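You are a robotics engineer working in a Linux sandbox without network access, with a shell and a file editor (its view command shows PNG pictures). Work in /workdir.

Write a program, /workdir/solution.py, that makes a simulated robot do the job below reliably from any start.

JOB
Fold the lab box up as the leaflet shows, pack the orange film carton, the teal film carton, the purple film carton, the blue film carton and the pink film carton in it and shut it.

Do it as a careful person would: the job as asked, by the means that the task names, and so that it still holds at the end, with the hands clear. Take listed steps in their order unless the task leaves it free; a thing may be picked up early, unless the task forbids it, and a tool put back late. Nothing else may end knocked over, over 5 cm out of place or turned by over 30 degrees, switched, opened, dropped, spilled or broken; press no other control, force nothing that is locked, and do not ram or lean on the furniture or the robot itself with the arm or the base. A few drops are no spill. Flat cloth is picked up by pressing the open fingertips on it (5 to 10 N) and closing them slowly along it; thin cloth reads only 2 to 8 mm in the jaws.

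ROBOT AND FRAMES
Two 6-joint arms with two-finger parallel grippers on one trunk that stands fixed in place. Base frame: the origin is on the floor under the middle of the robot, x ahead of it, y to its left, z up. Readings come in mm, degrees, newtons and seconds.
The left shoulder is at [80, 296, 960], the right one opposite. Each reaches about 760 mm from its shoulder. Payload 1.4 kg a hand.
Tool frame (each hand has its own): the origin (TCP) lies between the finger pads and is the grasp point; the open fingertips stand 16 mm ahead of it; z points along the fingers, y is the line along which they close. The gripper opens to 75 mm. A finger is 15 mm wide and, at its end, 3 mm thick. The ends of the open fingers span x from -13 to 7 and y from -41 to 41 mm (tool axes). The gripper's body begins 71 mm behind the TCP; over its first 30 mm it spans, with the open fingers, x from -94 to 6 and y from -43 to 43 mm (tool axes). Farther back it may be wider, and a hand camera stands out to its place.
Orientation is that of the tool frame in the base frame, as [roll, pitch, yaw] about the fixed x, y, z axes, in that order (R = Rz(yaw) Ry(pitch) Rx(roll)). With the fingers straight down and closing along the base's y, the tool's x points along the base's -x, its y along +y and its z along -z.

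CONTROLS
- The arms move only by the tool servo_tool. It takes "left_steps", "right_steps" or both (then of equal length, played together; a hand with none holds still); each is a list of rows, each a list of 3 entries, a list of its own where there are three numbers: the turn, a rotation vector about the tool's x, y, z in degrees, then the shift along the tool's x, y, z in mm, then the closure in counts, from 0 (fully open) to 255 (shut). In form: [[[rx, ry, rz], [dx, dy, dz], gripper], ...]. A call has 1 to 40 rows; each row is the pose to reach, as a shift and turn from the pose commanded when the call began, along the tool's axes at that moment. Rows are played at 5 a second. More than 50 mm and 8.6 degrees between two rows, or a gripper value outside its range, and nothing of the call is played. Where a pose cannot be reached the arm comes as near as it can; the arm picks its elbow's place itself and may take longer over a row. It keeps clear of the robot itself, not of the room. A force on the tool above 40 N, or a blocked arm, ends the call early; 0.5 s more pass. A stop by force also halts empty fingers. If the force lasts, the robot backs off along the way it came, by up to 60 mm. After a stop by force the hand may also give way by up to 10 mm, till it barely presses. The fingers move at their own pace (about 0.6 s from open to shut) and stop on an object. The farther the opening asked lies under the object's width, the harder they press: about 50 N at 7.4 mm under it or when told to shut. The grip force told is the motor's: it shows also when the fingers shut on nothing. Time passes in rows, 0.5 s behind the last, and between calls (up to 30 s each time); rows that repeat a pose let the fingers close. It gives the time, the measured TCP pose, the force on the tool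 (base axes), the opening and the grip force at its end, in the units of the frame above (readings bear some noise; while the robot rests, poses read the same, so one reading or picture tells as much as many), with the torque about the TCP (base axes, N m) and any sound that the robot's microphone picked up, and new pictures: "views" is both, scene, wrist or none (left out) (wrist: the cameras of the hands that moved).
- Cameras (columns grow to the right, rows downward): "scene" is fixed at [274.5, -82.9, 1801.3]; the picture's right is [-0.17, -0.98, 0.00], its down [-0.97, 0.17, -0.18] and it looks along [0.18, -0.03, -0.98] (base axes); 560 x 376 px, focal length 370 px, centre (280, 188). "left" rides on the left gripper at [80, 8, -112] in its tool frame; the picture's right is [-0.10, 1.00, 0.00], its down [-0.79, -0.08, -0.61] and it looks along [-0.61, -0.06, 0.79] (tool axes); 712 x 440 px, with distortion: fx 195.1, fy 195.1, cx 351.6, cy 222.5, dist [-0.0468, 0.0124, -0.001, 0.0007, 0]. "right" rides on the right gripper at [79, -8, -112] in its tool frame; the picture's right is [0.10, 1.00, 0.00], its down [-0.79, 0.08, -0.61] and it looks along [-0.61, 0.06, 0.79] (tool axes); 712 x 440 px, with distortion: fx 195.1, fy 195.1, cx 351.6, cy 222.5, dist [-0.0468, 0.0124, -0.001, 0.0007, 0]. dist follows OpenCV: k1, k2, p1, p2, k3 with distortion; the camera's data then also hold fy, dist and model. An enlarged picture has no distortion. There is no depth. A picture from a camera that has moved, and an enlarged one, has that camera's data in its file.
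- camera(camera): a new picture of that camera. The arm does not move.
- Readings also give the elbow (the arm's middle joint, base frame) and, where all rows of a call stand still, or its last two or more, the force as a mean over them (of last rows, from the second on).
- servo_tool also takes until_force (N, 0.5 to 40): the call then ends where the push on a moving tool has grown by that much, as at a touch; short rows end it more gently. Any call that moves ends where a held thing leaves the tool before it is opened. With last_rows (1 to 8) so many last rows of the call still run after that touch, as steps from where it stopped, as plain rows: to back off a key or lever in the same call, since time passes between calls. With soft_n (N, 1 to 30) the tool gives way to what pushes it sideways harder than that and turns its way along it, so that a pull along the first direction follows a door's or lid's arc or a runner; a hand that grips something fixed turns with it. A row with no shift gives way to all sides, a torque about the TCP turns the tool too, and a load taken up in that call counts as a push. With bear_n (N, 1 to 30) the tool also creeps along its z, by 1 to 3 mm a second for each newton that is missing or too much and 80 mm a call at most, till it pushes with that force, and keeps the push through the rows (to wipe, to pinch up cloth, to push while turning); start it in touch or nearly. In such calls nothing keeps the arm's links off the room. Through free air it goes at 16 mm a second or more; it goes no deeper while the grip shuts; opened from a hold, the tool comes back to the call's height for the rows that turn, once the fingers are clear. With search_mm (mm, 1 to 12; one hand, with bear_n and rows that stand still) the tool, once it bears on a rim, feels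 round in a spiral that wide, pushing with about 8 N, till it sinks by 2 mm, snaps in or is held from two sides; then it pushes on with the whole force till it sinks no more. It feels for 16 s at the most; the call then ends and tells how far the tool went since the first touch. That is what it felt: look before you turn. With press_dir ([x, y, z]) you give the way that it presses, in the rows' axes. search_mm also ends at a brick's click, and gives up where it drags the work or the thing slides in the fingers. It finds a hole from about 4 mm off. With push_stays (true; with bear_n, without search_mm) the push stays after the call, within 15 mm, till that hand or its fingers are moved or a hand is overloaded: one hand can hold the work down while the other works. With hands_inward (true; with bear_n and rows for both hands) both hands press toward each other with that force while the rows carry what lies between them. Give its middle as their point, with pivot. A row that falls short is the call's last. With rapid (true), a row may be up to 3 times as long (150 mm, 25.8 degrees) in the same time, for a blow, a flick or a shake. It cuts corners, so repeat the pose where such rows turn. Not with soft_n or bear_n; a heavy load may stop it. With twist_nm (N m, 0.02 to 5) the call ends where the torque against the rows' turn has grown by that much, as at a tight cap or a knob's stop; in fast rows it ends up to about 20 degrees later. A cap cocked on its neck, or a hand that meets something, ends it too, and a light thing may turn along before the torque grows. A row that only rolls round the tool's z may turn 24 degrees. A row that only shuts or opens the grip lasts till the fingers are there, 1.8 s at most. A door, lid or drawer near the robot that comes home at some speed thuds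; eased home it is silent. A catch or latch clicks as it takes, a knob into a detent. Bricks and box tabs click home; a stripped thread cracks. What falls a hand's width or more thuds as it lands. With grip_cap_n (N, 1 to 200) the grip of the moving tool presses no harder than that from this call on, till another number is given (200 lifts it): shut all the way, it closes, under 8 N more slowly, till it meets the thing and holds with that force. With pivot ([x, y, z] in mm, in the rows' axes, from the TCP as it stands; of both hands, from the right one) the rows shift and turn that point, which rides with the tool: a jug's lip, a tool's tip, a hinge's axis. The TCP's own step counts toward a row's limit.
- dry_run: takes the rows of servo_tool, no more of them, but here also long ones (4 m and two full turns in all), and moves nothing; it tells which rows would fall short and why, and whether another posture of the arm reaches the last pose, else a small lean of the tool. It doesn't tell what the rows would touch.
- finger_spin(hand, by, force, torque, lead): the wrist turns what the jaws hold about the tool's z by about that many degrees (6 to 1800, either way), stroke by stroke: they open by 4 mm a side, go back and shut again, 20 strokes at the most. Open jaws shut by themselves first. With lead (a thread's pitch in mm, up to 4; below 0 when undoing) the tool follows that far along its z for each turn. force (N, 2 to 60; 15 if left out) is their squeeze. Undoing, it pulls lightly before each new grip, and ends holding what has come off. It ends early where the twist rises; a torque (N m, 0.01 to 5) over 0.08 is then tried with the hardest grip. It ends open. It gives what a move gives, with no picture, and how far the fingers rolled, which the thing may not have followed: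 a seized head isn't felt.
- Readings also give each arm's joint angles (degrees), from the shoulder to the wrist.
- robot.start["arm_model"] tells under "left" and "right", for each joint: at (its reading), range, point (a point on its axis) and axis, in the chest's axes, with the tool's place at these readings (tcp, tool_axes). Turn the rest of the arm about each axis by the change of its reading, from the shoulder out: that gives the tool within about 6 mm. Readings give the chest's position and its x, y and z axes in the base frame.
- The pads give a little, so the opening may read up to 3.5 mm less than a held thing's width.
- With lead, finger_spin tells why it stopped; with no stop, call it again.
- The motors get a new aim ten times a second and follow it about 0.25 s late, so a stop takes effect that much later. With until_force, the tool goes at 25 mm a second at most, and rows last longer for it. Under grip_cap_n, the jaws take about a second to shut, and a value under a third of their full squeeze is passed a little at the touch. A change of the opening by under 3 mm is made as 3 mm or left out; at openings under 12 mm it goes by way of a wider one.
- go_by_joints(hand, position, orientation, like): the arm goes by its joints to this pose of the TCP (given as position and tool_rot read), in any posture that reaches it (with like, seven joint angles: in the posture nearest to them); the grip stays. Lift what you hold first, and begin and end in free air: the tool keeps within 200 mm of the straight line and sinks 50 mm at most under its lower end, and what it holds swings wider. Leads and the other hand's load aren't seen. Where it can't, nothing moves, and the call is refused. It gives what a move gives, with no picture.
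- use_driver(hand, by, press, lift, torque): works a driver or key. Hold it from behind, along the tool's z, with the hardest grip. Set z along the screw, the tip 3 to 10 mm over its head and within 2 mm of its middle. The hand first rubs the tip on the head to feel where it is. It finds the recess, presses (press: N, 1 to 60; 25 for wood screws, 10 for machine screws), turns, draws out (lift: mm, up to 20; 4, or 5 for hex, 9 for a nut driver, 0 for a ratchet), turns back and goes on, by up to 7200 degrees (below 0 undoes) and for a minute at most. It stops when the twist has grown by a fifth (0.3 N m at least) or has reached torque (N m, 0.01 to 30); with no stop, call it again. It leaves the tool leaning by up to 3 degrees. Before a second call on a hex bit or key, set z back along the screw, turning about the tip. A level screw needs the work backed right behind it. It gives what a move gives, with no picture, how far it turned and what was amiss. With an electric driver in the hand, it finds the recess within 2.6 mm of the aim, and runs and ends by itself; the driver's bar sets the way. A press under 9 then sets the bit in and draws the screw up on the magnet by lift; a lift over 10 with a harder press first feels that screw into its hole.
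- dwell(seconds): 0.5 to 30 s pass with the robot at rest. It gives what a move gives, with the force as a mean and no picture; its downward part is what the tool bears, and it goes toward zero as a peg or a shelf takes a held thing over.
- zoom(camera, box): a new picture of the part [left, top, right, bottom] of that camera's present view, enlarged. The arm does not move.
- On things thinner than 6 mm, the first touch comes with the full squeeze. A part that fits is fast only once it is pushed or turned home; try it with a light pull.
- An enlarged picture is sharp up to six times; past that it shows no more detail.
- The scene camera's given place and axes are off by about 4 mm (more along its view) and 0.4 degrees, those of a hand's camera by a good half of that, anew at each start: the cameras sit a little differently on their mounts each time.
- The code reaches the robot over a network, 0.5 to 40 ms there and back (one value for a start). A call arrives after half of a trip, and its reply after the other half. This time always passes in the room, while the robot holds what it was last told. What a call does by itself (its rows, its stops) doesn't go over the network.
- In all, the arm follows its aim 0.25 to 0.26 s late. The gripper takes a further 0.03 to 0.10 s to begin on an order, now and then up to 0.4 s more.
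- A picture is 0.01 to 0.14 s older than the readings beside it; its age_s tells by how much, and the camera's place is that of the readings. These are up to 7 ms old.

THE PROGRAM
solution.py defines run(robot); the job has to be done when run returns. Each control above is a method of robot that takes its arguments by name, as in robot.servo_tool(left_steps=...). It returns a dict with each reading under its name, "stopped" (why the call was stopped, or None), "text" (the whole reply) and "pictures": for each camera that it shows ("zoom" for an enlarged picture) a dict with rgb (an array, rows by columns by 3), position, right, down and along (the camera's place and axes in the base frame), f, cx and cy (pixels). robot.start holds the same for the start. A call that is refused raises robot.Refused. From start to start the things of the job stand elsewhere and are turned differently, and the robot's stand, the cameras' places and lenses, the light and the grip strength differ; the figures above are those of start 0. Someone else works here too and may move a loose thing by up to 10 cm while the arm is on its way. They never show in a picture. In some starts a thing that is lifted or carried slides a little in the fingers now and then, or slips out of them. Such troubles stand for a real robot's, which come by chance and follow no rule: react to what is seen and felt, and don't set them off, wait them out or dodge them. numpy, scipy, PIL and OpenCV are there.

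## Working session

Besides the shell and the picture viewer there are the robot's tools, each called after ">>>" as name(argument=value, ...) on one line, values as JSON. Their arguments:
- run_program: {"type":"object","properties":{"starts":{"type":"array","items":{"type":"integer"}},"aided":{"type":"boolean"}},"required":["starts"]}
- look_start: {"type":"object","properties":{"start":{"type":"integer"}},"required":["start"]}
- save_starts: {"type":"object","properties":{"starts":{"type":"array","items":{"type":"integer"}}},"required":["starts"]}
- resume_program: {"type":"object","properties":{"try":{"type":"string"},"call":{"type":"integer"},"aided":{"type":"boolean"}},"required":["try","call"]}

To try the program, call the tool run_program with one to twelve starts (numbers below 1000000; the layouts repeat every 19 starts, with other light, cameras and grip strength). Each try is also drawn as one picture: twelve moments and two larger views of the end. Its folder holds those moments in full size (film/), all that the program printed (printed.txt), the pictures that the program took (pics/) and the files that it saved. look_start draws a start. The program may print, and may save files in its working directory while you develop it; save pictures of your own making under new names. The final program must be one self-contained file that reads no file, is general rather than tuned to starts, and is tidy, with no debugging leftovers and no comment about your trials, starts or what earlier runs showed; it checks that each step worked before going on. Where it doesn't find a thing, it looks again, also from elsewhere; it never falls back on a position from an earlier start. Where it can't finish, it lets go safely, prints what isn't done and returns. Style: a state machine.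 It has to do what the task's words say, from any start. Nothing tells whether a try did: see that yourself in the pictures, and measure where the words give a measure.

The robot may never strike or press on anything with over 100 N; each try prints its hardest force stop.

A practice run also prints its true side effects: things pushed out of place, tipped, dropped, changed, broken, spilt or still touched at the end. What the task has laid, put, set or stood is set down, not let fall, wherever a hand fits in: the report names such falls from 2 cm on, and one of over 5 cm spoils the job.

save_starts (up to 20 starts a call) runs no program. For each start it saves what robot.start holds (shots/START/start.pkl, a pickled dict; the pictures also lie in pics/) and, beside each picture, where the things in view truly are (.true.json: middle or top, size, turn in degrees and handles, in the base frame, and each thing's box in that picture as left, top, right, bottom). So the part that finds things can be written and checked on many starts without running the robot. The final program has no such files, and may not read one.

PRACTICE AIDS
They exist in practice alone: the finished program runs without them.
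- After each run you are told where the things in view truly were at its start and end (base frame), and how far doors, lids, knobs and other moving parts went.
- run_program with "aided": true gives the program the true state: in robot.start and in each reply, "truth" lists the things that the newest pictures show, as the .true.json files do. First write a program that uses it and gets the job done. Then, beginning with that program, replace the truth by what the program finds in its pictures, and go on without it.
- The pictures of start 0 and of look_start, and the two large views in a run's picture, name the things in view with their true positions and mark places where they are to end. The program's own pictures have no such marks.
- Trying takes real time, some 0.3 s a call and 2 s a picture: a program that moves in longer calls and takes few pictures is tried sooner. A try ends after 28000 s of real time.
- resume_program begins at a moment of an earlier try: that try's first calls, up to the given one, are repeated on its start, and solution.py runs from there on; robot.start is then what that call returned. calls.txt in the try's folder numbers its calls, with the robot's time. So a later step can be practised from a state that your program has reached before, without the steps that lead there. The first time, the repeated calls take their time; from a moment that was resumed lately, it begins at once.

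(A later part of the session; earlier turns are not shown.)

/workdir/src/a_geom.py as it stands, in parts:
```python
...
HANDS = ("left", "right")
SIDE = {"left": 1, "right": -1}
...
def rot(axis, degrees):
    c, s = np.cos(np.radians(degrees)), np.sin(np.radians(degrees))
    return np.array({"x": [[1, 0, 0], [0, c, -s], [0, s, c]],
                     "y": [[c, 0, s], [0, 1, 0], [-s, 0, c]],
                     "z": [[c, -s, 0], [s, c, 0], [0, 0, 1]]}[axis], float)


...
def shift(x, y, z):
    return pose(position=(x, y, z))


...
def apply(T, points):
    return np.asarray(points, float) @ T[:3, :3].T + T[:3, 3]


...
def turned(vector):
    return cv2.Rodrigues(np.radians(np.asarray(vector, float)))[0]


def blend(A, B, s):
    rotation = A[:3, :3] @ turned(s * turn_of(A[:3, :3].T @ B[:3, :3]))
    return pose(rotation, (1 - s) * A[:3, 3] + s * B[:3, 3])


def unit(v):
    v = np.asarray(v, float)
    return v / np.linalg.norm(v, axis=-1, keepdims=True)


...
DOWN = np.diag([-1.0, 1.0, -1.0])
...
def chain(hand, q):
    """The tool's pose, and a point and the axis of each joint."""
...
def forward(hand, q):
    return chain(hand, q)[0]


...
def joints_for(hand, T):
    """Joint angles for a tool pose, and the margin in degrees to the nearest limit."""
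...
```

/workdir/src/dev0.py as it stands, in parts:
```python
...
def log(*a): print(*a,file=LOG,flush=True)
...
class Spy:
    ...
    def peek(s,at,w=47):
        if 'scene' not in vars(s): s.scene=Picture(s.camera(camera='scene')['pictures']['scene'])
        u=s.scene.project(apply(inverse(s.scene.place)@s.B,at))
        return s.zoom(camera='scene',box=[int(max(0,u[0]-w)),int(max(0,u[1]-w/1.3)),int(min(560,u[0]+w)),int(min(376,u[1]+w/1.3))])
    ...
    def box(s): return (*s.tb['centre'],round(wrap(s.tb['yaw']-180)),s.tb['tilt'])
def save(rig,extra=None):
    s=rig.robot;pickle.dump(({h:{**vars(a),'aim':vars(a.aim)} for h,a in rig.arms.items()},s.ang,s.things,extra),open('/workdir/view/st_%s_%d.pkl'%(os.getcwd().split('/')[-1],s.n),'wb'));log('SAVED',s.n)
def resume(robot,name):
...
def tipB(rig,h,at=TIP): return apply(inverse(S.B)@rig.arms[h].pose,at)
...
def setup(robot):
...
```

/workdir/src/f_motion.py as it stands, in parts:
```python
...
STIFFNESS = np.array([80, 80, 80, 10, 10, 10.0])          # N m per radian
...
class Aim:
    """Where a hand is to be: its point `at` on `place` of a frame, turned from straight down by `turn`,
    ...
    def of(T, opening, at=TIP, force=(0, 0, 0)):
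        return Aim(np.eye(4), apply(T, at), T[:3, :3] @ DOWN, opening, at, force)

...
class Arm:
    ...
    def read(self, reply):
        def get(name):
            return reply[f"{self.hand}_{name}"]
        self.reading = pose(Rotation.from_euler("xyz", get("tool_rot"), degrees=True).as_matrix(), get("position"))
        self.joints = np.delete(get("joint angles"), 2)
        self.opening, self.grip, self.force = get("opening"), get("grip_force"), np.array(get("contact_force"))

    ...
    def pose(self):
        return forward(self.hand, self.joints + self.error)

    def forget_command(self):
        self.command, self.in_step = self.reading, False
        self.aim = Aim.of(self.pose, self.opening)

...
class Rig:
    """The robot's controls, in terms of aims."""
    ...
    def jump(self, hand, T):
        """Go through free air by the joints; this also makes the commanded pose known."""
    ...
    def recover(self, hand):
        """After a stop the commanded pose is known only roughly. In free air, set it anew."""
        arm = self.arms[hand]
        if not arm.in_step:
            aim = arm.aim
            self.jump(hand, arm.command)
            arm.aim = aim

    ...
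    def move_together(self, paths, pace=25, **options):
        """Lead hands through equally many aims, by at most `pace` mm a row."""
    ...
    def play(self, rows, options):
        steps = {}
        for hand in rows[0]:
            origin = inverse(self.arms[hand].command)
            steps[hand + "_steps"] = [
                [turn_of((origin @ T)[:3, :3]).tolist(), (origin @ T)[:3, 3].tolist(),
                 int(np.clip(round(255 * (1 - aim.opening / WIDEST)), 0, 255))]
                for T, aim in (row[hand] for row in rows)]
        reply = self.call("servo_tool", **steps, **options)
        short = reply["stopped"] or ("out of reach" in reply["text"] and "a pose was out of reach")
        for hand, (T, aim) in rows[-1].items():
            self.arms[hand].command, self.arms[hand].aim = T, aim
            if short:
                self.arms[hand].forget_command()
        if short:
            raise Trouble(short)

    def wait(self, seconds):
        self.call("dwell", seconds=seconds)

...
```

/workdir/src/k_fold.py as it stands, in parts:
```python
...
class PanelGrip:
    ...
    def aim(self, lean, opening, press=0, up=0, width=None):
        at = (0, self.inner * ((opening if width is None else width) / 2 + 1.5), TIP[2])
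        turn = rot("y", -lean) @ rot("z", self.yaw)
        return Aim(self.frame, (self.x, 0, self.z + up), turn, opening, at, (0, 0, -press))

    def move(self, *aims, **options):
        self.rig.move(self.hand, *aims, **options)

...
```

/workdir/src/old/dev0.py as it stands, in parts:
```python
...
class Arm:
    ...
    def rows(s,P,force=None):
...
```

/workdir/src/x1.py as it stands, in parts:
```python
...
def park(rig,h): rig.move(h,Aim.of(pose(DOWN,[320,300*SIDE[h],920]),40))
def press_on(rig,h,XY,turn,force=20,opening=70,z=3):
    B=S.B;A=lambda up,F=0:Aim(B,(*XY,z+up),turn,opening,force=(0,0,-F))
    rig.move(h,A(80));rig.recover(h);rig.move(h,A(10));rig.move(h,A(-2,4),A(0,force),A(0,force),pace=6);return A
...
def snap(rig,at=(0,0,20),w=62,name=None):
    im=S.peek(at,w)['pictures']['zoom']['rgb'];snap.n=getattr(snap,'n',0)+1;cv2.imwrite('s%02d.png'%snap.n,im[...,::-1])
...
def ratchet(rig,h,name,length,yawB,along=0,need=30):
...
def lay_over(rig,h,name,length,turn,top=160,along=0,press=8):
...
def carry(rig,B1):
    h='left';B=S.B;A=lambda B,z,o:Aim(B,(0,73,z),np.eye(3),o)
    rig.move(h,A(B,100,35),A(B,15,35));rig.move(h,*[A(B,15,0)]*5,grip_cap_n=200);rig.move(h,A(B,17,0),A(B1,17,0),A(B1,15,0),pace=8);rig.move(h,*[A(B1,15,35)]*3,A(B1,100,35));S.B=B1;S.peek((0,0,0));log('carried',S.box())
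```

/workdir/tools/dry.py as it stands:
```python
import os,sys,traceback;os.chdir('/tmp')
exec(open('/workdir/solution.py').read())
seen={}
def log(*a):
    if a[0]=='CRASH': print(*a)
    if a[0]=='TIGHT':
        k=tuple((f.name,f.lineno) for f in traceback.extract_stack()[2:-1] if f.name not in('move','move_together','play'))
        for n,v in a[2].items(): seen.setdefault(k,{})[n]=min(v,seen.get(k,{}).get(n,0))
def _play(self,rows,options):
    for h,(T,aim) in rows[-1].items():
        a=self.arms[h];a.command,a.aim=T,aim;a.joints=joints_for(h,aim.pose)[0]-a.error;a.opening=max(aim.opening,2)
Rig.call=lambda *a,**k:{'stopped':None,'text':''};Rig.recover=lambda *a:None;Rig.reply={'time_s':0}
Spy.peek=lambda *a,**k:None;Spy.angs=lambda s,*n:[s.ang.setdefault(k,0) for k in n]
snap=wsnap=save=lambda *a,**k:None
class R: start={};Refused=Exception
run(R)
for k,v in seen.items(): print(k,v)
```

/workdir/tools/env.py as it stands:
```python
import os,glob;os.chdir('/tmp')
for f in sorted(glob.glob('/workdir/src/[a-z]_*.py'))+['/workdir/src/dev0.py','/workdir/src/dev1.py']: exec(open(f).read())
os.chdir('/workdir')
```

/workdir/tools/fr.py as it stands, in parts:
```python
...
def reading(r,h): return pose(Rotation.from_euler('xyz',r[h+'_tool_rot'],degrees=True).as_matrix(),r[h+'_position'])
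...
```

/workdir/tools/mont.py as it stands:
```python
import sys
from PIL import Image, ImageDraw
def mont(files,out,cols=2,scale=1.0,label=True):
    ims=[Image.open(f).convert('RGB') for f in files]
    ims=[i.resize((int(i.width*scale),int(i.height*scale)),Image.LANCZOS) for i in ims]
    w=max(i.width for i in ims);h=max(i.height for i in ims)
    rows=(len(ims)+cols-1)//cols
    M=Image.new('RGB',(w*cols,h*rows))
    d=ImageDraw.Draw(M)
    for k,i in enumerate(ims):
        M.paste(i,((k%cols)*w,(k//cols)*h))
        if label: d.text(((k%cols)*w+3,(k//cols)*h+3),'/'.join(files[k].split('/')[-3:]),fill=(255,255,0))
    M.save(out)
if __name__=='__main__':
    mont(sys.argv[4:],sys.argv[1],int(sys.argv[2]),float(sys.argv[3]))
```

```bash
cd /workdir && ./lg; cat > src/e7.py <<'E'
exec(open('/workdir/src/x1.py').read())
def run(robot):
    rig=resume(robot,'052_start5_362');r=rig.arms['right']
    rig.move('right',Aim.of(r.aim.pose,0),Aim.of(shift(0,0,80)@r.aim.pose,0));park(rig,'right')
    carry(rig,shift(325,110,740));park(rig,'left')
    ratchet(rig,'right','far wing',39.1,90,-215);park(rig,'right')
    carry(rig,shift(360,110,740));park(rig,'left')
    ratchet(rig,'right','near wing',39.1,90,-210)
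    ratchet(rig,'right','flap',39.1,0,-10);save(rig)
    A=press_on(rig,'left',(0,-150),rot('x',-35)@rot('z',-20),opening=0)
    lay_over(rig,'right','far wing',39.1,rot('x',20)@rot('z',-50),150,-215)
    lay_over(rig,'right','near wing',39.1,rot('x',20)@rot('z',-60),150,-215)
    lay_over(rig,'right','flap',39.1,rot('x',20)@rot('z',0),170,-10)
    snap(rig,(0,-150,20),90);save(rig)
E
./mk e7; python3 tools/dry.py
```

```text
== runs/054_start5
6 (328.0, 95.0, 741.0, -4, 0) (333.0, 112.0, 741.0, -4, 0) [ 1.4 -5.2  6.1] [ -0.5 -25.7   3.5]
(333.0, 114.0, 741.0, -4, 0)
15 (333.0, 114.0, 741.0, -4, 0) (333.0, 113.0, 741.0, -4, 0) [-1.   8.3 19.7] [ -3.2 -31.3   5.2]
(332.0, 108.0, 742.0, -4, 0)
8 (332.0, 108.0, 742.0, -4, 0) (332.0, 108.0, 741.0, -4, 0) [ 5.1 -0.2  6.9] [ -3.4 -30.3   3.3]
(332.0, 108.0, 742.0, -4, 0)
8 (332.0, 108.0, 742.0, -4, 0) (332.0, 108.0, 741.0, -4, 0) [ 3.8 -2.   7.1] [  4.1 -28.8   2.6]
(332.0, 108.0, 742.0, -4, 0)
8 (332.0, 108.0, 742.0, -4, 0) (338.0, 113.0, 741.0, -4, 0) [-5.2 -1.9 10.1] [ -8.2 -20.3   3. ]
(339.0, 114.0, 741.0, -5, 0)
```

>>> resume_program(try="052_start5", call=362, aided=true)

```text
start 5: the program ran to its end; ended at 1137 s after 264 calls; force stops 2, the hardest at 43 N; side effects: lab box lid is still touched; picture: runs/055_start5/film.png
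truly, at the start (base frame, mm): lab box middle [328.0, 95.0, 741.0], turned 176.0 degrees; orange film carton middle [562.0, 38.0, 754.0], turned 94.0 degrees; lab box inside top [328.0, 93.0, 743.0], turned 176.0 degrees; teal film carton middle [519.0, -58.0, 754.0], turned 64.0 degrees; purple film carton middle [525.0, 155.0, 754.0], turned 114.0 degrees; blue film carton middle [514.0, -151.0, 758.0], turned -91.0 degrees; pink film carton middle [354.0, -290.0, 758.0], turned -5.0 degrees; lab box front wall middle [336.0, 196.0, 741.0], turned to -0.0 degrees (shut 90.0, open 0.0); lab box wall top middle [338.0, 223.0, 741.0], turned to -0.0 degrees (shut 90.0, open 0.0); lab box inner wall middle [340.0, 250.0, 741.0], turned to 0.0 degrees (shut 90.0, open 0.0); lab box left front ear middle [441.0, 190.0, 741.0], turned to -0.0 degrees (shut 90.0, open 0.0); lab box left side middle [434.0, 87.0, 741.0], turned to -0.0 degrees (shut 90.0, open 0.0); lab box right front ear middle [230.0, 205.0, 741.0], turned to -0.0 degrees (shut 90.0, open 0.0); lab box right side middle [223.0, 103.0, 741.0], turned to -0.0 degrees (shut 90.0, open 0.0); lab box lid flap middle [307.0, -191.0, 741.0], turned to 0.0 degrees (shut 90.0, open 0.0); lab box lid middle [314.0, -101.0, 741.0], turned to 0.0 degrees (shut 90.0, open 0.0)
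truly, at the end (base frame, mm): lab box middle [426.0, 206.0, 742.0], turned -180.0 degrees; orange film carton middle [575.0, 43.0, 754.0], turned 98.0 degrees; lab box inside top [426.0, 204.0, 743.0], turned -180.0 degrees; teal film carton middle [581.0, -42.0, 754.0], turned 90.0 degrees; purple film carton middle [535.0, 159.0, 754.0], turned 96.0 degrees; blue film carton middle [530.0, -150.0, 758.0], turned -95.0 degrees; pink film carton middle [358.0, -312.0, 758.0], turned 3.0 degrees; lab box back wall middle [426.0, 105.0, 741.0], turned to -0.0 degrees (shut 90.0, open 0.0); lab box lid middle [426.0, 10.0, 741.0], turned to 0.0 degrees (shut 90.0, open 0.0); lab box lid flap middle [426.0, -57.0, 761.0], turned to 103.4 degrees (shut 90.0, open 0.0); lab box right back ear middle [370.0, 125.0, 766.0], turned to 73.1 degrees (shut 90.0, open 0.0); lab box left back ear middle [481.0, 130.0, 766.0], turned to 85.0 degrees (shut 90.0, open 0.0); lab box right lid wing middle [331.0, 7.0, 742.0], turned to 0.1 degrees (shut 90.0, open 0.0); lab box left lid wing middle [521.0, 7.0, 742.0], turned to 0.1 degrees (shut 90.0, open 0.0); lab box right side middle [344.0, 206.0, 766.0], turned to 89.2 degrees (shut 90.0, open 0.0); lab box left side middle [508.0, 206.0, 766.0], turned to 88.7 degrees (shut 90.0, open 0.0)
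truly, parts that move: lab box front wall turns from 90 (shut) to 0 (open) degrees: -0 at the start, -0 to 89.8 on the way, 89.5 at the end; lab box wall top turns from 90 (shut) to 0 (open) degrees: -0 at the start, -0 to 80.6 on the way, 80 at the end; lab box inner wall turns from 90 (shut) to 0 (open) degrees: 0 at the start, 0 to 100.1 on the way, 99 at the end; lab box left front ear turns from 90 (shut) to 0 (open) degrees: -0 at the start, -0 to 89.6 on the way, 89.6 at the end; lab box left side turns from 90 (shut) to 0 (open) degrees: -0 at the start, -0 to 88.9 on the way, 88.7 at the end; lab box right front ear turns from 90 (shut) to 0 (open) degrees: -0 at the start, -0 to 89.6 on the way, 89.6 at the end; lab box right side turns from 90 (shut) to 0 (open) degrees: -0 at the start, -0 to 89.3 on the way, 89.2 at the end; lab box lid flap turns from 90 (shut) to 0 (open) degrees: 0 at the start, 0 to 172 on the way, 103.4 at the end
```

```bash
cd /workdir && ./lg
```

```text
== runs/055_start5
carried (325.0, 110.0, 742.0, -1, 0)
far wing 0 1.3 | [-0.0] F0 | [-0.0] F0 | [-0.0] F0 (315.0, 110.0, 742.0, -6, 0)
far wing 1 0 | [-0.0] F0 | [-0.0] F0 | [-0.0] F0 (307.0, 112.0, 741.0, -10, 0)
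far wing 2 0 | [-0.0] F0 | [-0.0] F0 | [-0.0] F0 (301.0, 112.0, 742.0, -13, 0)
far wing 3 0 | [-0.0] F0 | [-0.0] F0 | [-0.0] F0 (295.0, 113.0, 742.0, -17, 0)
far wing 4 0 | [-0.0] F0 | [0.0] F0 | [-0.0] F0 (290.0, 114.0, 742.0, -20, 0)
  rest 0
carried (361.0, 111.0, 741.0, -1, 0)
near wing 0 0.1 | [-0.0] F1 | [0.0] F0 | [0.0] F0 (374.0, 123.0, 742.0, 2, 0)
near wing 1 0 | [-0.0] F0 | [0.0] F0 | [0.0] F0 (388.0, 135.0, 742.0, 3, 0)
near wing 2 0 | [0.0] F0 | [0.0] F0 | [0.0] F0 (401.0, 147.0, 742.0, 4, 0)
near wing 3 0 | [0.0] F0 | [0.0] F0 | [0.0] F0 (412.0, 158.0, 742.0, 5, 0)
near wing 4 0 | [0.0] F0 | [0.0] F0 | [0.0] F0 (422.0, 168.0, 742.0, 5, 0)
  rest 0
flap 0 0 | [-0.0] F1 | [0.0] F0 | [0.0] F0 (419.0, 194.0, 742.0, 7, 0)
TEXT 561 right hand out of reach, approached as far as the arm can: row 8 (row 8: the arm can't take that pose from this posture; short by 3.0 mm and 1.0 degrees)
flap 1 0 | [-0.0] F0 | [0.0] F0 (408.0, 199.0, 742.0, 3, 0)
flap 2 0 | [1.0] F11 | [20.4] F7 | [29.9] F4 (408.0, 198.0, 741.0, 3, 0)
TIGHT 588 {'joint': -17}
TEXT 588 stopped in row 11 (right hand): the force on the tool passed its limit at 40 N (the readings are from after the stop); the commanded pose is now the measured one
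flap 3 12.8 | [16.2] F15 | [38.7] F12 (421.0, 202.0, 741.0, 1, 0)
TIGHT 601 {'joint': -31}
TEXT 601 stopped in row 8 (right hand): the force on the tool passed its limit at 43 N (the readings are from after the stop); the commanded pose is now the measured one
flap 4 20.6 | [24.4] F20 | [46.8] F14 (426.0, 206.0, 741.0, 0, 0)
  rest 20.6
SAVED 603
TIGHT 608 {'joint': -35}
TIGHT 609 {'joint': -22}
far wing 150 [0.1] (426.0, 206.0, 742.0, 0, 0) [ 6.4 -0.3  5.2] [-51.9  -8.3  -0.5]
  rest [0.1]
near wing 150 [0.1] (426.0, 206.0, 742.0, 0, 0) [-3.6 -1.1  2.6] [-36.   13.5   1.3]
  rest [0.1]
flap 170 [172.0] (426.0, 206.0, 742.0, 0, 0) [-4.4 -3.5  9. ] [-26.9  -4.8   1.8]
  rest [103.4]
SAVED 626
```

```bash
cd /workdir && sed -n 372,400p runs/055_start5/calls.txt | tr '\n' ';'; ls runs/055_start5/pics | grep png | head -20 | tr '\n' ' '; python3 tools/mont.py view/m.png 4 0.6 $(ls runs/055_start5/pics/*.png | sed -n 4,15p)
```

```text
372 651.9 s zoom;373 653.7 s servo_tool;374 657.0 s servo_tool;375 657.1 s zoom;376 658.0 s servo_tool;377 660.0 s servo_tool;378 661.1 s servo_tool;379 662.6 s servo_tool;380 663.6 s servo_tool;381 663.6 s zoom;382 667.2 s servo_tool;383 667.2 s zoom;384 670.7 s dwell;385 673.1 s servo_tool;386 673.1 s zoom;387 680.6 s dwell;388 682.0 s servo_tool;389 683.7 s servo_tool;390 683.7 s zoom;391 684.7 s servo_tool;392 686.6 s servo_tool;393 687.7 s servo_tool;394 689.3 s servo_tool;395 690.2 s servo_tool;396 690.2 s zoom;397 693.8 s servo_tool;398 693.8 s zoom;399 697.4 s dwell;400 699.5 s servo_tool;416_zoom.png 418_scene.png 419_zoom.png 426_zoom.png 429_zoom.png 435_zoom.png 437_zoom.png 441_zoom.png 445_zoom.png 451_zoom.png 453_zoom.png 456_zoom.png 461_zoom.png 467_zoom.png 469_zoom.png 472_zoom.png 476_zoom.png 482_zoom.png 484_zoom.png 488_zoom.png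 
```

View /workdir/view/m.png

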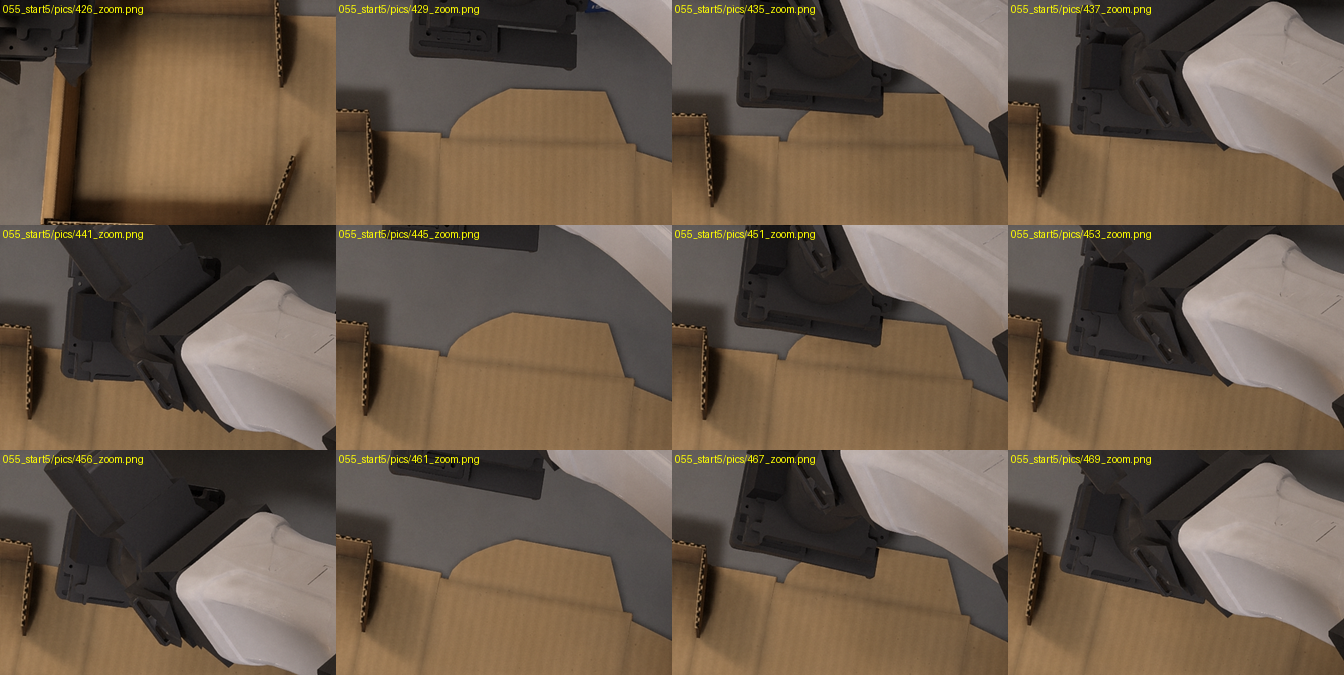

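```bash
cd /workdir && cat > src/e6.py <<'E'
exec(open('/workdir/src/x1.py').read())
def run(robot):
    log(robot.start['right_contact_force'],robot.start['right_position'],list(robot.start))
    rig=resume(robot,'047_start5_268');r=rig.arms['right'];l=rig.arms['left']
    def rep(t): log(t,r.force,r.reading[:3,3],r.command[:3,3],r.aim.pose[:3,3]-r.pose[:3,3],'L',l.aim.pose[:3,3]-l.pose[:3,3])
    rep('dwell');rig.move('left',Aim.of(shift(0,0,20)@l.aim.pose,0));rep('L')
    rig.move('right',r.aim);rep('R0')
    rig.move('right',Aim.of(r.aim.pose,0));rep('R unload')
    rig.move('right',Aim.of(shift(0,0,70)@r.aim.pose,0));rep('R up')
    r.in_step=False;rig.recover('right');rep('rec')
E
./mk e6
```

```text
(no output)
```

>>> resume_program(try="047_start5", call=268, aided=true)

```text
start 5: the program ran to its end; ended at 593 s after 8 calls; force stops 0; side effects: none; picture: runs/056_start5/film.png
truly, at the start (base frame, mm): lab box middle [328.0, 95.0, 741.0], turned 176.0 degrees; orange film carton middle [562.0, 38.0, 754.0], turned 94.0 degrees; lab box inside top [328.0, 93.0, 743.0], turned 176.0 degrees; teal film carton middle [519.0, -58.0, 754.0], turned 64.0 degrees; purple film carton middle [525.0, 155.0, 754.0], turned 114.0 degrees; blue film carton middle [514.0, -151.0, 758.0], turned -91.0 degrees; pink film carton middle [354.0, -290.0, 758.0], turned -5.0 degrees; lab box front wall middle [336.0, 196.0, 741.0], turned to -0.0 degrees (shut 90.0, open 0.0); lab box wall top middle [338.0, 223.0, 741.0], turned to -0.0 degrees (shut 90.0, open 0.0); lab box inner wall middle [340.0, 250.0, 741.0], turned to 0.0 degrees (shut 90.0, open 0.0); lab box left front ear middle [441.0, 190.0, 741.0], turned to -0.0 degrees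 (shut 90.0, open 0.0); lab box left side middle [434.0, 87.0, 741.0], turned to -0.0 degrees (shut 90.0, open 0.0); lab box right front ear middle [230.0, 205.0, 741.0], turned to -0.0 degrees (shut 90.0, open 0.0); lab box right side middle [223.0, 103.0, 741.0], turned to -0.0 degrees (shut 90.0, open 0.0); lab box lid flap middle [307.0, -191.0, 741.0], turned to 0.0 degrees (shut 90.0, open 0.0); lab box lid middle [314.0, -101.0, 741.0], turned to 0.0 degrees (shut 90.0, open 0.0)
truly, at the end (base frame, mm): lab box middle [345.0, 21.0, 742.0], turned 178.0 degrees; orange film carton middle [562.0, 38.0, 754.0], turned 94.0 degrees; lab box inside top [345.0, 19.0, 743.0], turned 178.0 degrees; teal film carton middle [519.0, -58.0, 754.0], turned 64.0 degrees; purple film carton middle [525.0, 155.0, 754.0], turned 114.0 degrees; blue film carton middle [523.0, -149.0, 758.0], turned -84.0 degrees; pink film carton middle [358.0, -310.0, 758.0], turned 5.0 degrees; lab box left back ear middle [400.0, -56.0, 768.0], turned to 85.6 degrees (shut 90.0, open 0.0); lab box right back ear middle [286.0, -58.0, 767.0], turned to 73.7 degrees (shut 90.0, open 0.0); lab box back wall middle [342.0, -80.0, 741.0], turned to -0.0 degrees (shut 90.0, open 0.0); lab box right front ear middle [294.0, 102.0, 767.0], turned to 77.6 degrees (shut 90.0, open 0.0); lab box wall top middle [350.0, 149.0, 742.0], turned to 0.7 degrees (shut 90.0, open 0.0); lab box front wall middle [349.0, 122.0, 742.0], turned to 0.0 degrees (shut 90.0, open 0.0); lab box inner wall middle [351.0, 176.0, 745.0], turned to 7.2 degrees (shut 90.0, open 0.0); lab box left front ear middle [403.0, 95.0, 768.0], turned to 85.4 degrees (shut 90.0, open 0.0); lab box right side middle [263.0, 24.0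, 766.0], turned to 87.2 degrees (shut 90.0, open 0.0)
truly, parts that move: lab box front wall turns from 90 (shut) to 0 (open) degrees: -0 at the start, -0 to -0 on the way, 0 at the end; lab box wall top turns from 90 (shut) to 0 (open) degrees: -0 at the start, -0 to 0.7 on the way, 0.7 at the end; lab box inner wall turns from 90 (shut) to 0 (open) degrees: 0 at the start, 0 to 7.2 on the way, 7.2 at the end; lab box left front ear turns from 90 (shut) to 0 (open) degrees: -0 at the start, -0 to 85.4 on the way, 85.4 at the end; lab box left side turns from 90 (shut) to 0 (open) degrees: -0 at the start, -0 to 84.6 on the way, 84.6 at the end; lab box right front ear turns from 90 (shut) to 0 (open) degrees: -0 at the start, -0 to 77.6 on the way, 77.6 at the end; lab box right side turns from 90 (shut) to 0 (open) degrees: -0 at the start, -0 to 87.2 on the way, 87.2 at the end; lab box lid flap turns from 90 (shut) to 0 (open) degrees: 0 at the start, 0 to 0 on the way, 0 at the end
```

```bash
cd /workdir && ./lg
```

```text
== runs/056_start5
[0.0, 0.0, 18.0] [333.6, -38.8, 760.3] ['stopped', 'text', 'time_s', 'left_position', 'left_tool_rot', 'left_contact_force', 'left_wrist_torque', 'left_opening', 'left_grip_force', 'left_joint angles', 'left_elbow', 'right_position', 'right_tool_rot', 'right_contact_force', 'right_wrist_torque', 'right_opening', 'right_grip_force', 'right_joint angles', 'right_elbow', "left joints allow a turn about the tool's z of", 'chest position', 'chest axes', 'truth', 'pictures', 'arm_model']
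dwell [-0.3 -0.2 19.2] [333.6 -38.9 760.3] [282.4 -87.2 721.6] [2.5 6.1 1.7] L [-0.3  1.  -1. ]
L [-0.4 -1.7 18. ] [333.6 -38.8 760.3] [282.4 -87.2 721.6] [2.5 6.1 1.7] L [-4.1  0.4 -1.4]
R0 [ 1.   0.7 20.9] [331.6 -40.1 758.8] [278.3 -90.5 718.6] [4.5 7.5 3.1] L [-1.3 -0.8 -1.8]
R unload [ 0.3 -1.2  1.8] [336.8 -35.2 764.1] [333.2 -28.6 768.2] [-1.4  2.3 -2.4] L [-1.3 -0.8 -1.8]
R up [ 0.3  0.5 -1.2] [347.3 -28.  831.3] [337.4 -26.1 842.2] [-12.3  -5.   -0.7] L [-1.3 -0.8 -1.8]
rec [ 2.7  1.2 -1.3] [341.9 -26.8 837.2] [337.4 -26.1 842.2] [-7.1 -6.3 -6.8] L [-1.3 -0.8 -1.8]
```

```bash
cd /workdir && cat > src/e6.py <<'E'
exec(open('/workdir/src/x1.py').read())
def run(robot):
    global S
    S=Spy(robot);rig=Rig(S);D=[];rs=np.random.RandomState(1)
    def rec(h,t):
        a=rig.arms[h];D.append((h,t,a.joints,joints_for(h,a.command)[0],joints_for(h,a.aim.pose)[0],a.force,rig.reply[h+'_wrist_torque'],joints_for(h,a.reading)[0]))
    for h in HANDS: rig.jump(h,pose(DOWN,[300,300*SIDE[h],980]))
    S.peek((0,0,0));B=S.B
    for h in HANDS:
        for k in range(10):
            T=pose(turned([SIDE[h]*rs.uniform(-40,0),rs.uniform(-20,0),0])@rot('z',SIDE[h]*rs.uniform(-90,50))@DOWN,[rs.uniform(330,450),rs.uniform(-50,200)*SIDE[h],rs.uniform(830,900)])
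            try:
                rig.jump(h,T);rec(h,'jump');rig.wait(1);rec(h,'dwell')
                for d in (40,15,4): rig.move(h,Aim.of(shift(*unit(rs.randn(3))*d)@rig.arms[h].aim.pose,40),pace=8);rec(h,'move%d'%d)
                rig.wait(1);rec(h,'dwell')
            except Trouble as e: log(e)
        rig.jump(h,B@pose(DOWN,(0,0,80)))
        for f in (5,12,20,10,0): rig.move(h,Aim(B,(0,0,0),np.eye(3),40,force=(0,0,-f)),pace=8);rig.wait(1);rec(h,'press')
        rig.move(h,Aim(B,(0,0,80),np.eye(3),40));rec(h,'up');rig.jump(h,pose(DOWN,[300,300*SIDE[h],980]))
    pickle.dump(D,open('D.pkl','wb'))
E
./mk e6
```

```text
(no output)
```

>>> run_program(starts=[5,8], aided=true)

```text
start 5: the program ran to its end; ended at 186 s after 150 calls; force stops 0; side effects: none; picture: runs/057_start5/film.png
truly, at the start (base frame, mm): lab box middle [328.0, 95.0, 741.0], turned 176.0 degrees; orange film carton middle [562.0, 38.0, 754.0], turned 94.0 degrees; lab box inside top [328.0, 93.0, 743.0], turned 176.0 degrees; teal film carton middle [519.0, -58.0, 754.0], turned 64.0 degrees; purple film carton middle [525.0, 155.0, 754.0], turned 114.0 degrees; blue film carton middle [514.0, -151.0, 758.0], turned -91.0 degrees; pink film carton middle [354.0, -290.0, 758.0], turned -5.0 degrees; lab box front wall middle [336.0, 196.0, 741.0], turned to -0.0 degrees (shut 90.0, open 0.0); lab box wall top middle [338.0, 223.0, 741.0], turned to -0.0 degrees (shut 90.0, open 0.0); lab box inner wall middle [340.0, 250.0, 741.0], turned to 0.0 degrees (shut 90.0, open 0.0); lab box left front ear middle [441.0, 190.0, 741.0], turned to -0.0 degrees (shut 90.0, open 0.0); lab box left side middle [434.0, 87.0, 741.0], turned to -0.0 degrees (shut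 90.0, open 0.0); lab box right front ear middle [230.0, 205.0, 741.0], turned to -0.0 degrees (shut 90.0, open 0.0); lab box right side middle [223.0, 103.0, 741.0], turned to -0.0 degrees (shut 90.0, open 0.0); lab box lid flap middle [307.0, -191.0, 741.0], turned to 0.0 degrees (shut 90.0, open 0.0); lab box lid middle [314.0, -101.0, 741.0], turned to 0.0 degrees (shut 90.0, open 0.0)
truly, at the end (base frame, mm): lab box middle [328.0, 95.0, 742.0], turned 176.0 degrees; orange film carton middle [562.0, 38.0, 754.0], turned 94.0 degrees; lab box inside top [328.0, 93.0, 743.0], turned 176.0 degrees; teal film carton middle [519.0, -58.0, 754.0], turned 64.0 degrees; purple film carton middle [525.0, 155.0, 754.0], turned 114.0 degrees; blue film carton middle [514.0, -151.0, 758.0], turned -91.0 degrees; pink film carton middle [354.0, -290.0, 758.0], turned -5.0 degrees; lab box inner wall middle [340.0, 250.0, 742.0], turned to -0.0 degrees (shut 90.0, open 0.0); lab box wall top middle [338.0, 223.0, 742.0], turned to -0.0 degrees (shut 90.0, open 0.0); lab box lid flap middle [307.0, -191.0, 741.0], turned to 0.0 degrees (shut 90.0, open 0.0); yellow-dotted cap middle [315.0, 425.0, 746.0], turned 90.0 degrees; lab box front wall middle [336.0, 195.0, 742.0], turned to 0.0 degrees (shut 90.0, open 0.0); lab box right front ear middle [230.0, 205.0, 742.0], turned to 0.0 degrees (shut 90.0, open 0.0); blue-dotted cap middle [410.0, 425.0, 746.0], turned 90.0 degrees; green-taped lens middle [315.0, 515.0, 773.0], turned -105.0 degrees; lab box left front ear middle [441.0, 189.0, 742.0], turned to 0.0 degrees (shut 90.0, open 0.0)
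truly, parts that move: lab box front wall turns from 90 (shut) to 0 (open) degrees: -0 at the start, -0 to -0 on the way, 0 at the end; lab box wall top turns from 90 (shut) to 0 (open) degrees: -0 at the start, -0 to -0 on the way, -0 at the end; lab box inner wall turns from 90 (shut) to 0 (open) degrees: 0 at the start, 0 to 0 on the way, -0 at the end; lab box left front ear turns from 90 (shut) to 0 (open) degrees: -0 at the start, -0 to -0 on the way, 0 at the end; lab box left side turns from 90 (shut) to 0 (open) degrees: -0 at the start, -0 to -0 on the way, 0 at the end; lab box right front ear turns from 90 (shut) to 0 (open) degrees: -0 at the start, -0 to -0 on the way, 0 at the end; lab box right side turns from 90 (shut) to 0 (open) degrees: -0 at the start, -0 to -0 on the way, 0 at the end; lab box lid flap turns from 90 (shut) to 0 (open) degrees: 0 at the start, 0 to 0 on the way, 0 at the end

start 8: the program ran to its end; ended at 184 s after 150 calls; force stops 0; side effects: none; picture: runs/057_start8/film.png
truly, at the start (base frame, mm): lab box middle [332.0, 26.0, 741.0], turned 173.0 degrees; orange film carton middle [370.0, 309.0, 754.0], turned 34.0 degrees; lab box inside top [331.0, 25.0, 743.0], turned 173.0 degrees; teal film carton middle [511.0, 356.0, 754.0], turned -177.0 degrees; purple film carton middle [538.0, 54.0, 754.0], turned -69.0 degrees; blue film carton middle [502.0, -155.0, 758.0], turned -170.0 degrees; pink film carton middle [510.0, -221.0, 758.0], turned 180.0 degrees; lab box wall top middle [348.0, 154.0, 741.0], turned to -0.0 degrees (shut 90.0, open 0.0); lab box front wall middle [345.0, 126.0, 741.0], turned to -0.0 degrees (shut 90.0, open 0.0); lab box right front ear middle [240.0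, 142.0, 741.0], turned to -0.0 degrees (shut 90.0, open 0.0); lab box inner wall middle [352.0, 180.0, 741.0], turned to 0.0 degrees (shut 90.0, open 0.0); lab box right side middle [227.0, 40.0, 741.0], turned to -0.0 degrees (shut 90.0, open 0.0); lab box left front ear middle [449.0, 115.0, 741.0], turned to -0.0 degrees (shut 90.0, open 0.0); lab box lid flap middle [295.0, -258.0, 741.0], turned to 0.0 degrees (shut 90.0, open 0.0); lab box left side middle [436.0, 13.0, 741.0], turned to -0.0 degrees (shut 90.0, open 0.0); lab box back wall middle [319.0, -73.0, 741.0], turned to -0.0 degrees (shut 90.0, open 0.0)
truly, at the end (base frame, mm): lab box middle [334.0, 29.0, 742.0], turned 172.0 degrees; orange film carton middle [370.0, 309.0, 754.0], turned 34.0 degrees; lab box inside top [333.0, 27.0, 743.0], turned 172.0 degrees; teal film carton middle [511.0, 356.0, 754.0], turned -177.0 degrees; purple film carton middle [538.0, 54.0, 754.0], turned -69.0 degrees; blue film carton middle [502.0, -155.0, 758.0], turned -170.0 degrees; pink film carton middle [510.0, -221.0, 758.0], turned 180.0 degrees; lab box lid flap middle [296.0, -256.0, 741.0], turned to -0.0 degrees (shut 90.0, open 0.0); lab box inner wall middle [354.0, 183.0, 742.0], turned to 0.0 degrees (shut 90.0, open 0.0); lab box lid middle [308.0, -165.0, 741.0], turned to -0.0 degrees (shut 90.0, open 0.0); lab box wall top middle [350.0, 156.0, 742.0], turned to 0.0 degrees (shut 90.0, open 0.0); lab box left lid wing middle [402.0, -181.0, 742.0], turned to 0.0 degrees (shut 90.0, open 0.0); lab box right front ear middle [242.0, 145.0, 742.0], turned to 0.0 degrees (shut 90.0, open 0.0); lab box right lid wing middle [213.0, -156.0, 742.0], turned to 0.0 degrees (shut 90.0, open 0.0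); lab box front wall middle [347.0, 129.0, 742.0], turned to 0.0 degrees (shut 90.0, open 0.0); yellow-dotted cap middle [315.0, 525.0, 746.0], turned 90.0 degrees
truly, parts that move: lab box wall top turns from 90 (shut) to 0 (open) degrees: -0 at the start, -0 to -0 on the way, 0 at the end; lab box front wall turns from 90 (shut) to 0 (open) degrees: -0 at the start, -0 to -0 on the way, 0 at the end; lab box right front ear turns from 90 (shut) to 0 (open) degrees: -0 at the start, -0 to -0 on the way, 0 at the end; lab box inner wall turns from 90 (shut) to 0 (open) degrees: 0 at the start, 0 to 0 on the way, 0 at the end; lab box right side turns from 90 (shut) to 0 (open) degrees: -0 at the start, -0 to -0 on the way, 0 at the end; lab box left front ear turns from 90 (shut) to 0 (open) degrees: -0 at the start, -0 to -0 on the way, 0 at the end; lab box lid flap turns from 90 (shut) to 0 (open) degrees: 0 at the start, 0 to 0 on the way, -0 at the end; lab box left side turns from 90 (shut) to 0 (open) degrees: -0 at the start, -0 to -0 on the way, 0 at the end
```

```bash
cd /workdir && ./lg; cat > /tmp/t.py <<'E'
exec(open('/workdir/tools/env.py').read())
np.set_printoptions(precision=2)
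for s in (5,8):
  D=pickle.load(open(f'runs/057_start{s}/D.pkl','rb'))
  for h in HANDS:
    X=[];Y=[];N=[];A=[]
    for hh,t,q,qc,qa,F,M,qr in D:
        if hh!=h: continue
        T,P,ax=chain(h,q);tau=np.cross(ax,T[:3,3]-P)@F/1000+ax@np.array(M)
        X.append(-np.degrees(tau/STIFFNESS));Y.append(qc-q);N.append(t);A.append(forward(h,qa)[:3,3]-T[:3,3])
    X,Y,N,A=map(np.array,(X,Y,N,A))
    print(s,h,'slope',np.array([np.polyfit(X[:,j],Y[:,j],1)[0] for j in range(6)]),'lead sd',Y[N!='press'].std(0))
    for t in ('jump','dwell','move40','move15','move4','press'): print('   ',t,(Y-X)[N==t].mean(0),(Y-X)[N==t].std(0),'aim err',np.sqrt((A[N==t]**2).mean(0)))
E
python3 /tmp/t.py
```

```text
== runs/057_start5
== runs/057_start8
5 left slope [ 0.73  0.67  0.8  -0.04  0.17  0.51] lead sd [0.34 1.2  0.83 1.19 1.   1.47]
    jump [ 0.04  0.31  0.01  1.12 -0.48 -0.04] [0.33 1.34 0.41 6.36 2.08 3.17] aim err [0. 0. 0.]
    dwell [-0.03  0.36  0.11  1.81 -0.63 -0.1 ] [0.24 1.31 0.48 5.94 0.98 0.85] aim err [5.06 3.38 2.51]
    move40 [ 0.08  0.02 -0.21  0.68  0.18  0.21] [0.37 1.56 0.25 6.76 1.14 0.57] aim err [1.98 1.19 2.03]
    move15 [ 0.02  0.44  0.13  2.1  -0.26 -0.18] [0.32 1.56 0.36 7.29 1.18 1.04] aim err [1.68 1.87 2.23]
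    move4 [-0.04  0.38  0.01  1.58 -0.87  0.17] [0.2  1.36 0.48 6.3  0.77 0.77] aim err [1.24 1.02 2.61]
    press [-0.06  0.29  0.18  0.44 -0.18  0.15] [0.15 0.53 0.46 2.73 0.54 0.32] aim err [1.84 4.55 2.94]
5 right slope [ 0.62  0.79  0.8  -0.07  0.68  0.59] lead sd [0.31 1.42 1.3  1.15 0.74 1.31]
    jump [-0.03  0.11 -0.57 -0.58 -0.24 -0.13] [0.31 1.69 1.74 7.44 0.82 2.72] aim err [0. 0. 0.]
    dwell [ 0.   -0.04 -0.32  0.39 -0.24 -0.07] [0.28 1.65 1.18 5.96 0.99 0.57] aim err [3.93 4.65 2.13]
    move40 [-0.05  0.16 -0.12  1.19 -0.13  0.26] [0.31 1.7  0.63 7.86 0.67 0.79] aim err [1.5  2.04 3.69]
    move15 [ 0.08  0.09 -0.16  1.33  0.12  0.04] [0.29 1.74 0.73 7.87 0.66 0.86] aim err [1.77 1.31 2.85]
    move4 [ 0.04 -0.13 -0.23  0.88 -0.5  -0.17] [0.24 1.58 0.53 6.49 0.79 0.61] aim err [0.96 1.11 2.53]
    press [-0.11  0.28  0.    0.45 -0.23  0.27] [0.12 0.7  0.72 4.94 0.48 0.78] aim err [2.58 3.17 4.68]
8 left slope [ 0.53  0.76  0.77 -0.02  0.09  0.67] lead sd [0.35 1.26 0.84 1.23 0.91 1.52]
    jump [ 0.11  0.38 -0.06  1.26 -0.43 -0.07] [0.38 1.36 0.33 6.55 1.98 3.04] aim err [0. 0. 0.]
    dwell [ 0.09  0.3  -0.01  1.45 -0.62 -0.22] [0.27 1.36 0.46 5.82 0.96 0.78] aim err [5.   3.38 2.74]
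    move40 [ 0.07  0.03 -0.15  1.01  0.19  0.27] [0.44 1.61 0.54 7.17 1.23 0.66] aim err [2.59 0.99 2.64]
    move15 [-0.05  0.32  0.03  1.34  0.2  -0.37] [0.42 1.56 0.23 7.3  1.35 1.05] aim err [1.66 1.46 2.38]
    move4 [ 0.03  0.17 -0.07  1.69 -0.61 -0.04] [0.31 1.41 0.52 5.87 1.11 0.77] aim err [1.3  1.06 2.61]
    press [-0.06  0.54 -0.01  1.1  -0.34  0.24] [0.16 1.   0.67 4.25 0.81 0.47] aim err [3.8  4.31 4.14]
8 right slope [ 0.78  0.8   0.7  -0.03  0.69  0.6 ] lead sd [0.3  1.27 0.95 1.1  0.74 1.37]
    jump [ 0.01 -0.03 -0.36 -1.13 -0.14 -0.18] [0.3  1.4  1.02 6.68 0.84 2.91] aim err [0. 0. 0.]
    dwell [ 0.   -0.15 -0.37  0.13 -0.19 -0.05] [0.23 1.44 0.86 6.   0.55 0.69] aim err [4.04 4.54 1.92]
    move40 [-0.09  0.27 -0.22  1.1  -0.38  0.06] [0.37 1.49 0.7  7.24 0.8  0.7 ] aim err [1.87 2.09 3.25]
    move15 [ 0.12  0.14 -0.01  1.52  0.02 -0.03] [0.21 1.65 0.52 7.41 0.86 0.76] aim err [1.96 0.97 2.36]
    move4 [-0.05 -0.24 -0.28  1.03 -0.31 -0.15] [0.18 1.3  0.7  6.26 0.68 0.61] aim err [1.65 1.13 2.14]
    press [ 0.09  0.42 -0.1   1.68 -0.34 -0.05] [0.2  0.83 0.35 4.11 1.02 0.65] aim err [4.65 4.91 4.16]
```

```bash
cd /workdir && python3 - <<'E'
s=open('src/e7.py').read()
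s=s.replace("    rig.move('right',Aim.of(r.aim.pose,0),Aim.of(shift(0,0,80)@r.aim.pose,0));park","    log(r.force);r.forget_command();rig.move('right',Aim.of(shift(0,0,80)@r.aim.pose,0));rig.recover('right');rig.recover('left');park")
open('src/e7.py','w').write(s)
E
./mk e7
```

```text
(no output)
```

>>> resume_program(try="052_start5", call=362, aided=true)

```text
start 5: the program ran to its end; ended at 998 s after 179 calls; force stops 0; side effects: lab box lid is still touched; picture: runs/058_start5/film.png
truly, at the start (base frame, mm): lab box middle [328.0, 95.0, 741.0], turned 176.0 degrees; orange film carton middle [562.0, 38.0, 754.0], turned 94.0 degrees; lab box inside top [328.0, 93.0, 743.0], turned 176.0 degrees; teal film carton middle [519.0, -58.0, 754.0], turned 64.0 degrees; purple film carton middle [525.0, 155.0, 754.0], turned 114.0 degrees; blue film carton middle [514.0, -151.0, 758.0], turned -91.0 degrees; pink film carton middle [354.0, -290.0, 758.0], turned -5.0 degrees; lab box front wall middle [336.0, 196.0, 741.0], turned to -0.0 degrees (shut 90.0, open 0.0); lab box wall top middle [338.0, 223.0, 741.0], turned to -0.0 degrees (shut 90.0, open 0.0); lab box inner wall middle [340.0, 250.0, 741.0], turned to 0.0 degrees (shut 90.0, open 0.0); lab box left front ear middle [441.0, 190.0, 741.0], turned to -0.0 degrees (shut 90.0, open 0.0); lab box left side middle [434.0, 87.0, 741.0], turned to -0.0 degrees (shut 90.0, open 0.0); lab box right front ear middle [230.0, 205.0, 741.0], turned to -0.0 degrees (shut 90.0, open 0.0); lab box right side middle [223.0, 103.0, 741.0], turned to -0.0 degrees (shut 90.0, open 0.0); lab box lid flap middle [307.0, -191.0, 741.0], turned to 0.0 degrees (shut 90.0, open 0.0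); lab box lid middle [314.0, -101.0, 741.0], turned to 0.0 degrees (shut 90.0, open 0.0)
truly, at the end (base frame, mm): lab box middle [366.0, 109.0, 742.0], turned -180.0 degrees; orange film carton middle [562.0, 38.0, 754.0], turned 94.0 degrees; lab box inside top [366.0, 108.0, 743.0], turned -180.0 degrees; teal film carton middle [519.0, -58.0, 754.0], turned 64.0 degrees; purple film carton middle [525.0, 155.0, 754.0], turned 114.0 degrees; blue film carton middle [522.0, -148.0, 758.0], turned -87.0 degrees; pink film carton middle [358.0, -312.0, 758.0], turned 3.0 degrees; lab box back wall middle [367.0, 9.0, 741.0], turned to -0.0 degrees (shut 90.0, open 0.0); lab box lid middle [367.0, -87.0, 741.0], turned to 0.1 degrees (shut 90.0, open 0.0); lab box right back ear middle [310.0, 28.0, 766.0], turned to 73.2 degrees (shut 90.0, open 0.0); lab box lid flap middle [368.0, -154.0, 761.0], turned to 103.4 degrees (shut 90.0, open 0.0); lab box left back ear middle [421.0, 34.0, 766.0], turned to 85.1 degrees (shut 90.0, open 0.0); lab box right lid wing middle [292.0, -91.0, 760.0], turned to 95.7 degrees (shut 90.0, open 0.0); lab box left lid wing middle [460.0, -89.0, 750.0], turned to 29.5 degrees (shut 90.0, open 0.0); lab box right side middle [284.0, 109.0, 766.0], turned to 89.2 degrees (shut 90.0, open 0.0); lab box left side middle [448.0, 110.0, 766.0], turned to 88.8 degrees (shut 90.0, open 0.0)
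truly, parts that move: lab box front wall turns from 90 (shut) to 0 (open) degrees: -0 at the start, -0 to 90 on the way, 89.5 at the end; lab box wall top turns from 90 (shut) to 0 (open) degrees: -0 at the start, -0 to 81.1 on the way, 80.2 at the end; lab box inner wall turns from 90 (shut) to 0 (open) degrees: 0 at the start, 0 to 99.6 on the way, 98.8 at the end; lab box left front ear turns from 90 (shut) to 0 (open) degrees: -0 at the start, -0 to 89.6 on the way, 89.6 at the end; lab box left side turns from 90 (shut) to 0 (open) degrees: -0 at the start, -0 to 88.9 on the way, 88.8 at the end; lab box right front ear turns from 90 (shut) to 0 (open) degrees: -0 at the start, -0 to 89.6 on the way, 89.6 at the end; lab box right side turns from 90 (shut) to 0 (open) degrees: -0 at the start, -0 to 89.3 on the way, 89.2 at the end; lab box lid flap turns from 90 (shut) to 0 (open) degrees: 0 at the start, 0 to 172 on the way, 103.4 at the end
```

```bash
cd /workdir && ./lg
```

```text
== runs/058_start5
[ 0.1 -0.7  1.5]
carried (324.0, 108.0, 742.0, -1, 0)
far wing 0 1.3 | [3.2] F12 | [22.0] F8 | [31.3] F5 (324.0, 108.0, 742.0, -1, 0)
far wing 1 13.6 | [17.7] F14 | [39.2] F11 | [51.8] F8 (323.0, 109.0, 742.0, -1, 0)
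TEXT 413 stopped in row 11 (right hand): the held thing left the tool; the commanded pose is now the measured one
far wing 2 27.5 | [36.3] F8 (322.0, 110.0, 742.0, -2, 0)
  rest 30.4
carried (363.0, 110.0, 742.0, -1, 0)
near wing 0 0.1 | [2.5] F15 | [19.7] F12 | [28.9] F8 (362.0, 110.0, 742.0, -1, 0)
near wing 1 12.1 | [14.8] F12 | [37.1] F9 | [50.3] F8 (361.0, 112.0, 742.0, 0, 0)
near wing 2 26.5 | [31.1] F19 | [54.7] F13 | [68.2] F10 (362.0, 114.0, 742.0, 0, 0)
  rest 37.9
flap 0 0.3 | [1.5] F11 | [20.5] F6 | [30.3] F4 (363.0, 112.0, 742.0, 0, 0)
flap 1 12.9 | [15.9] F16 | [37.8] F12 | [51.1] F9 (363.0, 113.0, 741.0, 0, 0)
flap 2 26.9 | [40.2] F4 | [63.3] F0 | [75.8] F0 (364.0, 113.0, 742.0, 0, 0)
  rest 43.2
SAVED 519
far wing 150 [29.5] (366.0, 109.0, 742.0, 0, 0) [3.7 0.  2.8] [-63.1 -11.5   1.2]
  rest [29.5]
near wing 150 [160.1] (366.0, 109.0, 742.0, 0, 0) [-4.8  0.3  3.6] [-31.6   3.9  12.5]
  rest [95.7]
flap 170 [172.0] (366.0, 109.0, 742.0, 0, 0) [-1.8 -0.5  4.7] [-31.1   1.9   3.1]
  rest [103.4]
SAVED 541
```

```bash
cd /workdir && python3 - <<'E'
s=open('src/f_motion.py').read()
s=s.replace("""            if short:
                self.arms[hand].forget_command()
        if short:
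""","""        if short:
            for hand in HANDS if reply["stopped"] else rows[0]:
                self.arms[hand].forget_command()
""")
open('src/f_motion.py','w').write(s)
E
cat >> src/x1.py <<'E'
def drag(rig,W,F=4,mu=.7):
    S.peek((0,0,0));B=S.B;P={'left':(20,90),'right':(20,-130)};b=S.box();paths={}
    def A(h,s,z,f,m=0):
        T=blend(B,W,s);d=unit(apply(W,(*P[h],0))-apply(B,(*P[h],0)))
        return Aim(np.eye(4),apply(T,(*P[h],z)),rot('x',-10*SIDE[h]),0,force=m*f*d-(0,0,f))
    rig.move_together({h:[A(h,0,60,0),A(h,0,12,0)] for h in HANDS})
    rig.move_together({h:[A(h,0,1,F),A(h,0,1,F,mu),*[A(h,s,1,F,mu) for s in(.25,.5,.75,1,1)]] for h in HANDS},pace=6);S.peek((0,0,0))
    log(F,b,S.box(),*[(rig.arms[h].force,tipB(rig,h)-(*P[h],0)) for h in HANDS])
    rig.move_together({h:[A(h,1,1,F),A(h,1,30,0),A(h,1,60,0)] for h in HANDS},pace=10);S.peek((0,0,0));log('  ',S.box())
E
cat > src/e6.py <<'E'
exec(open('/workdir/src/x1.py').read())
def run(robot):
    rig=setup(robot);save(rig)
    for W,F in ((shift(320,50,740),4),(shift(320,50,740),4),(shift(345,50,740),2),(shift(320,90,740),7)): drag(rig,W,F)
E
./mk e6
```

```text
(no output)
```

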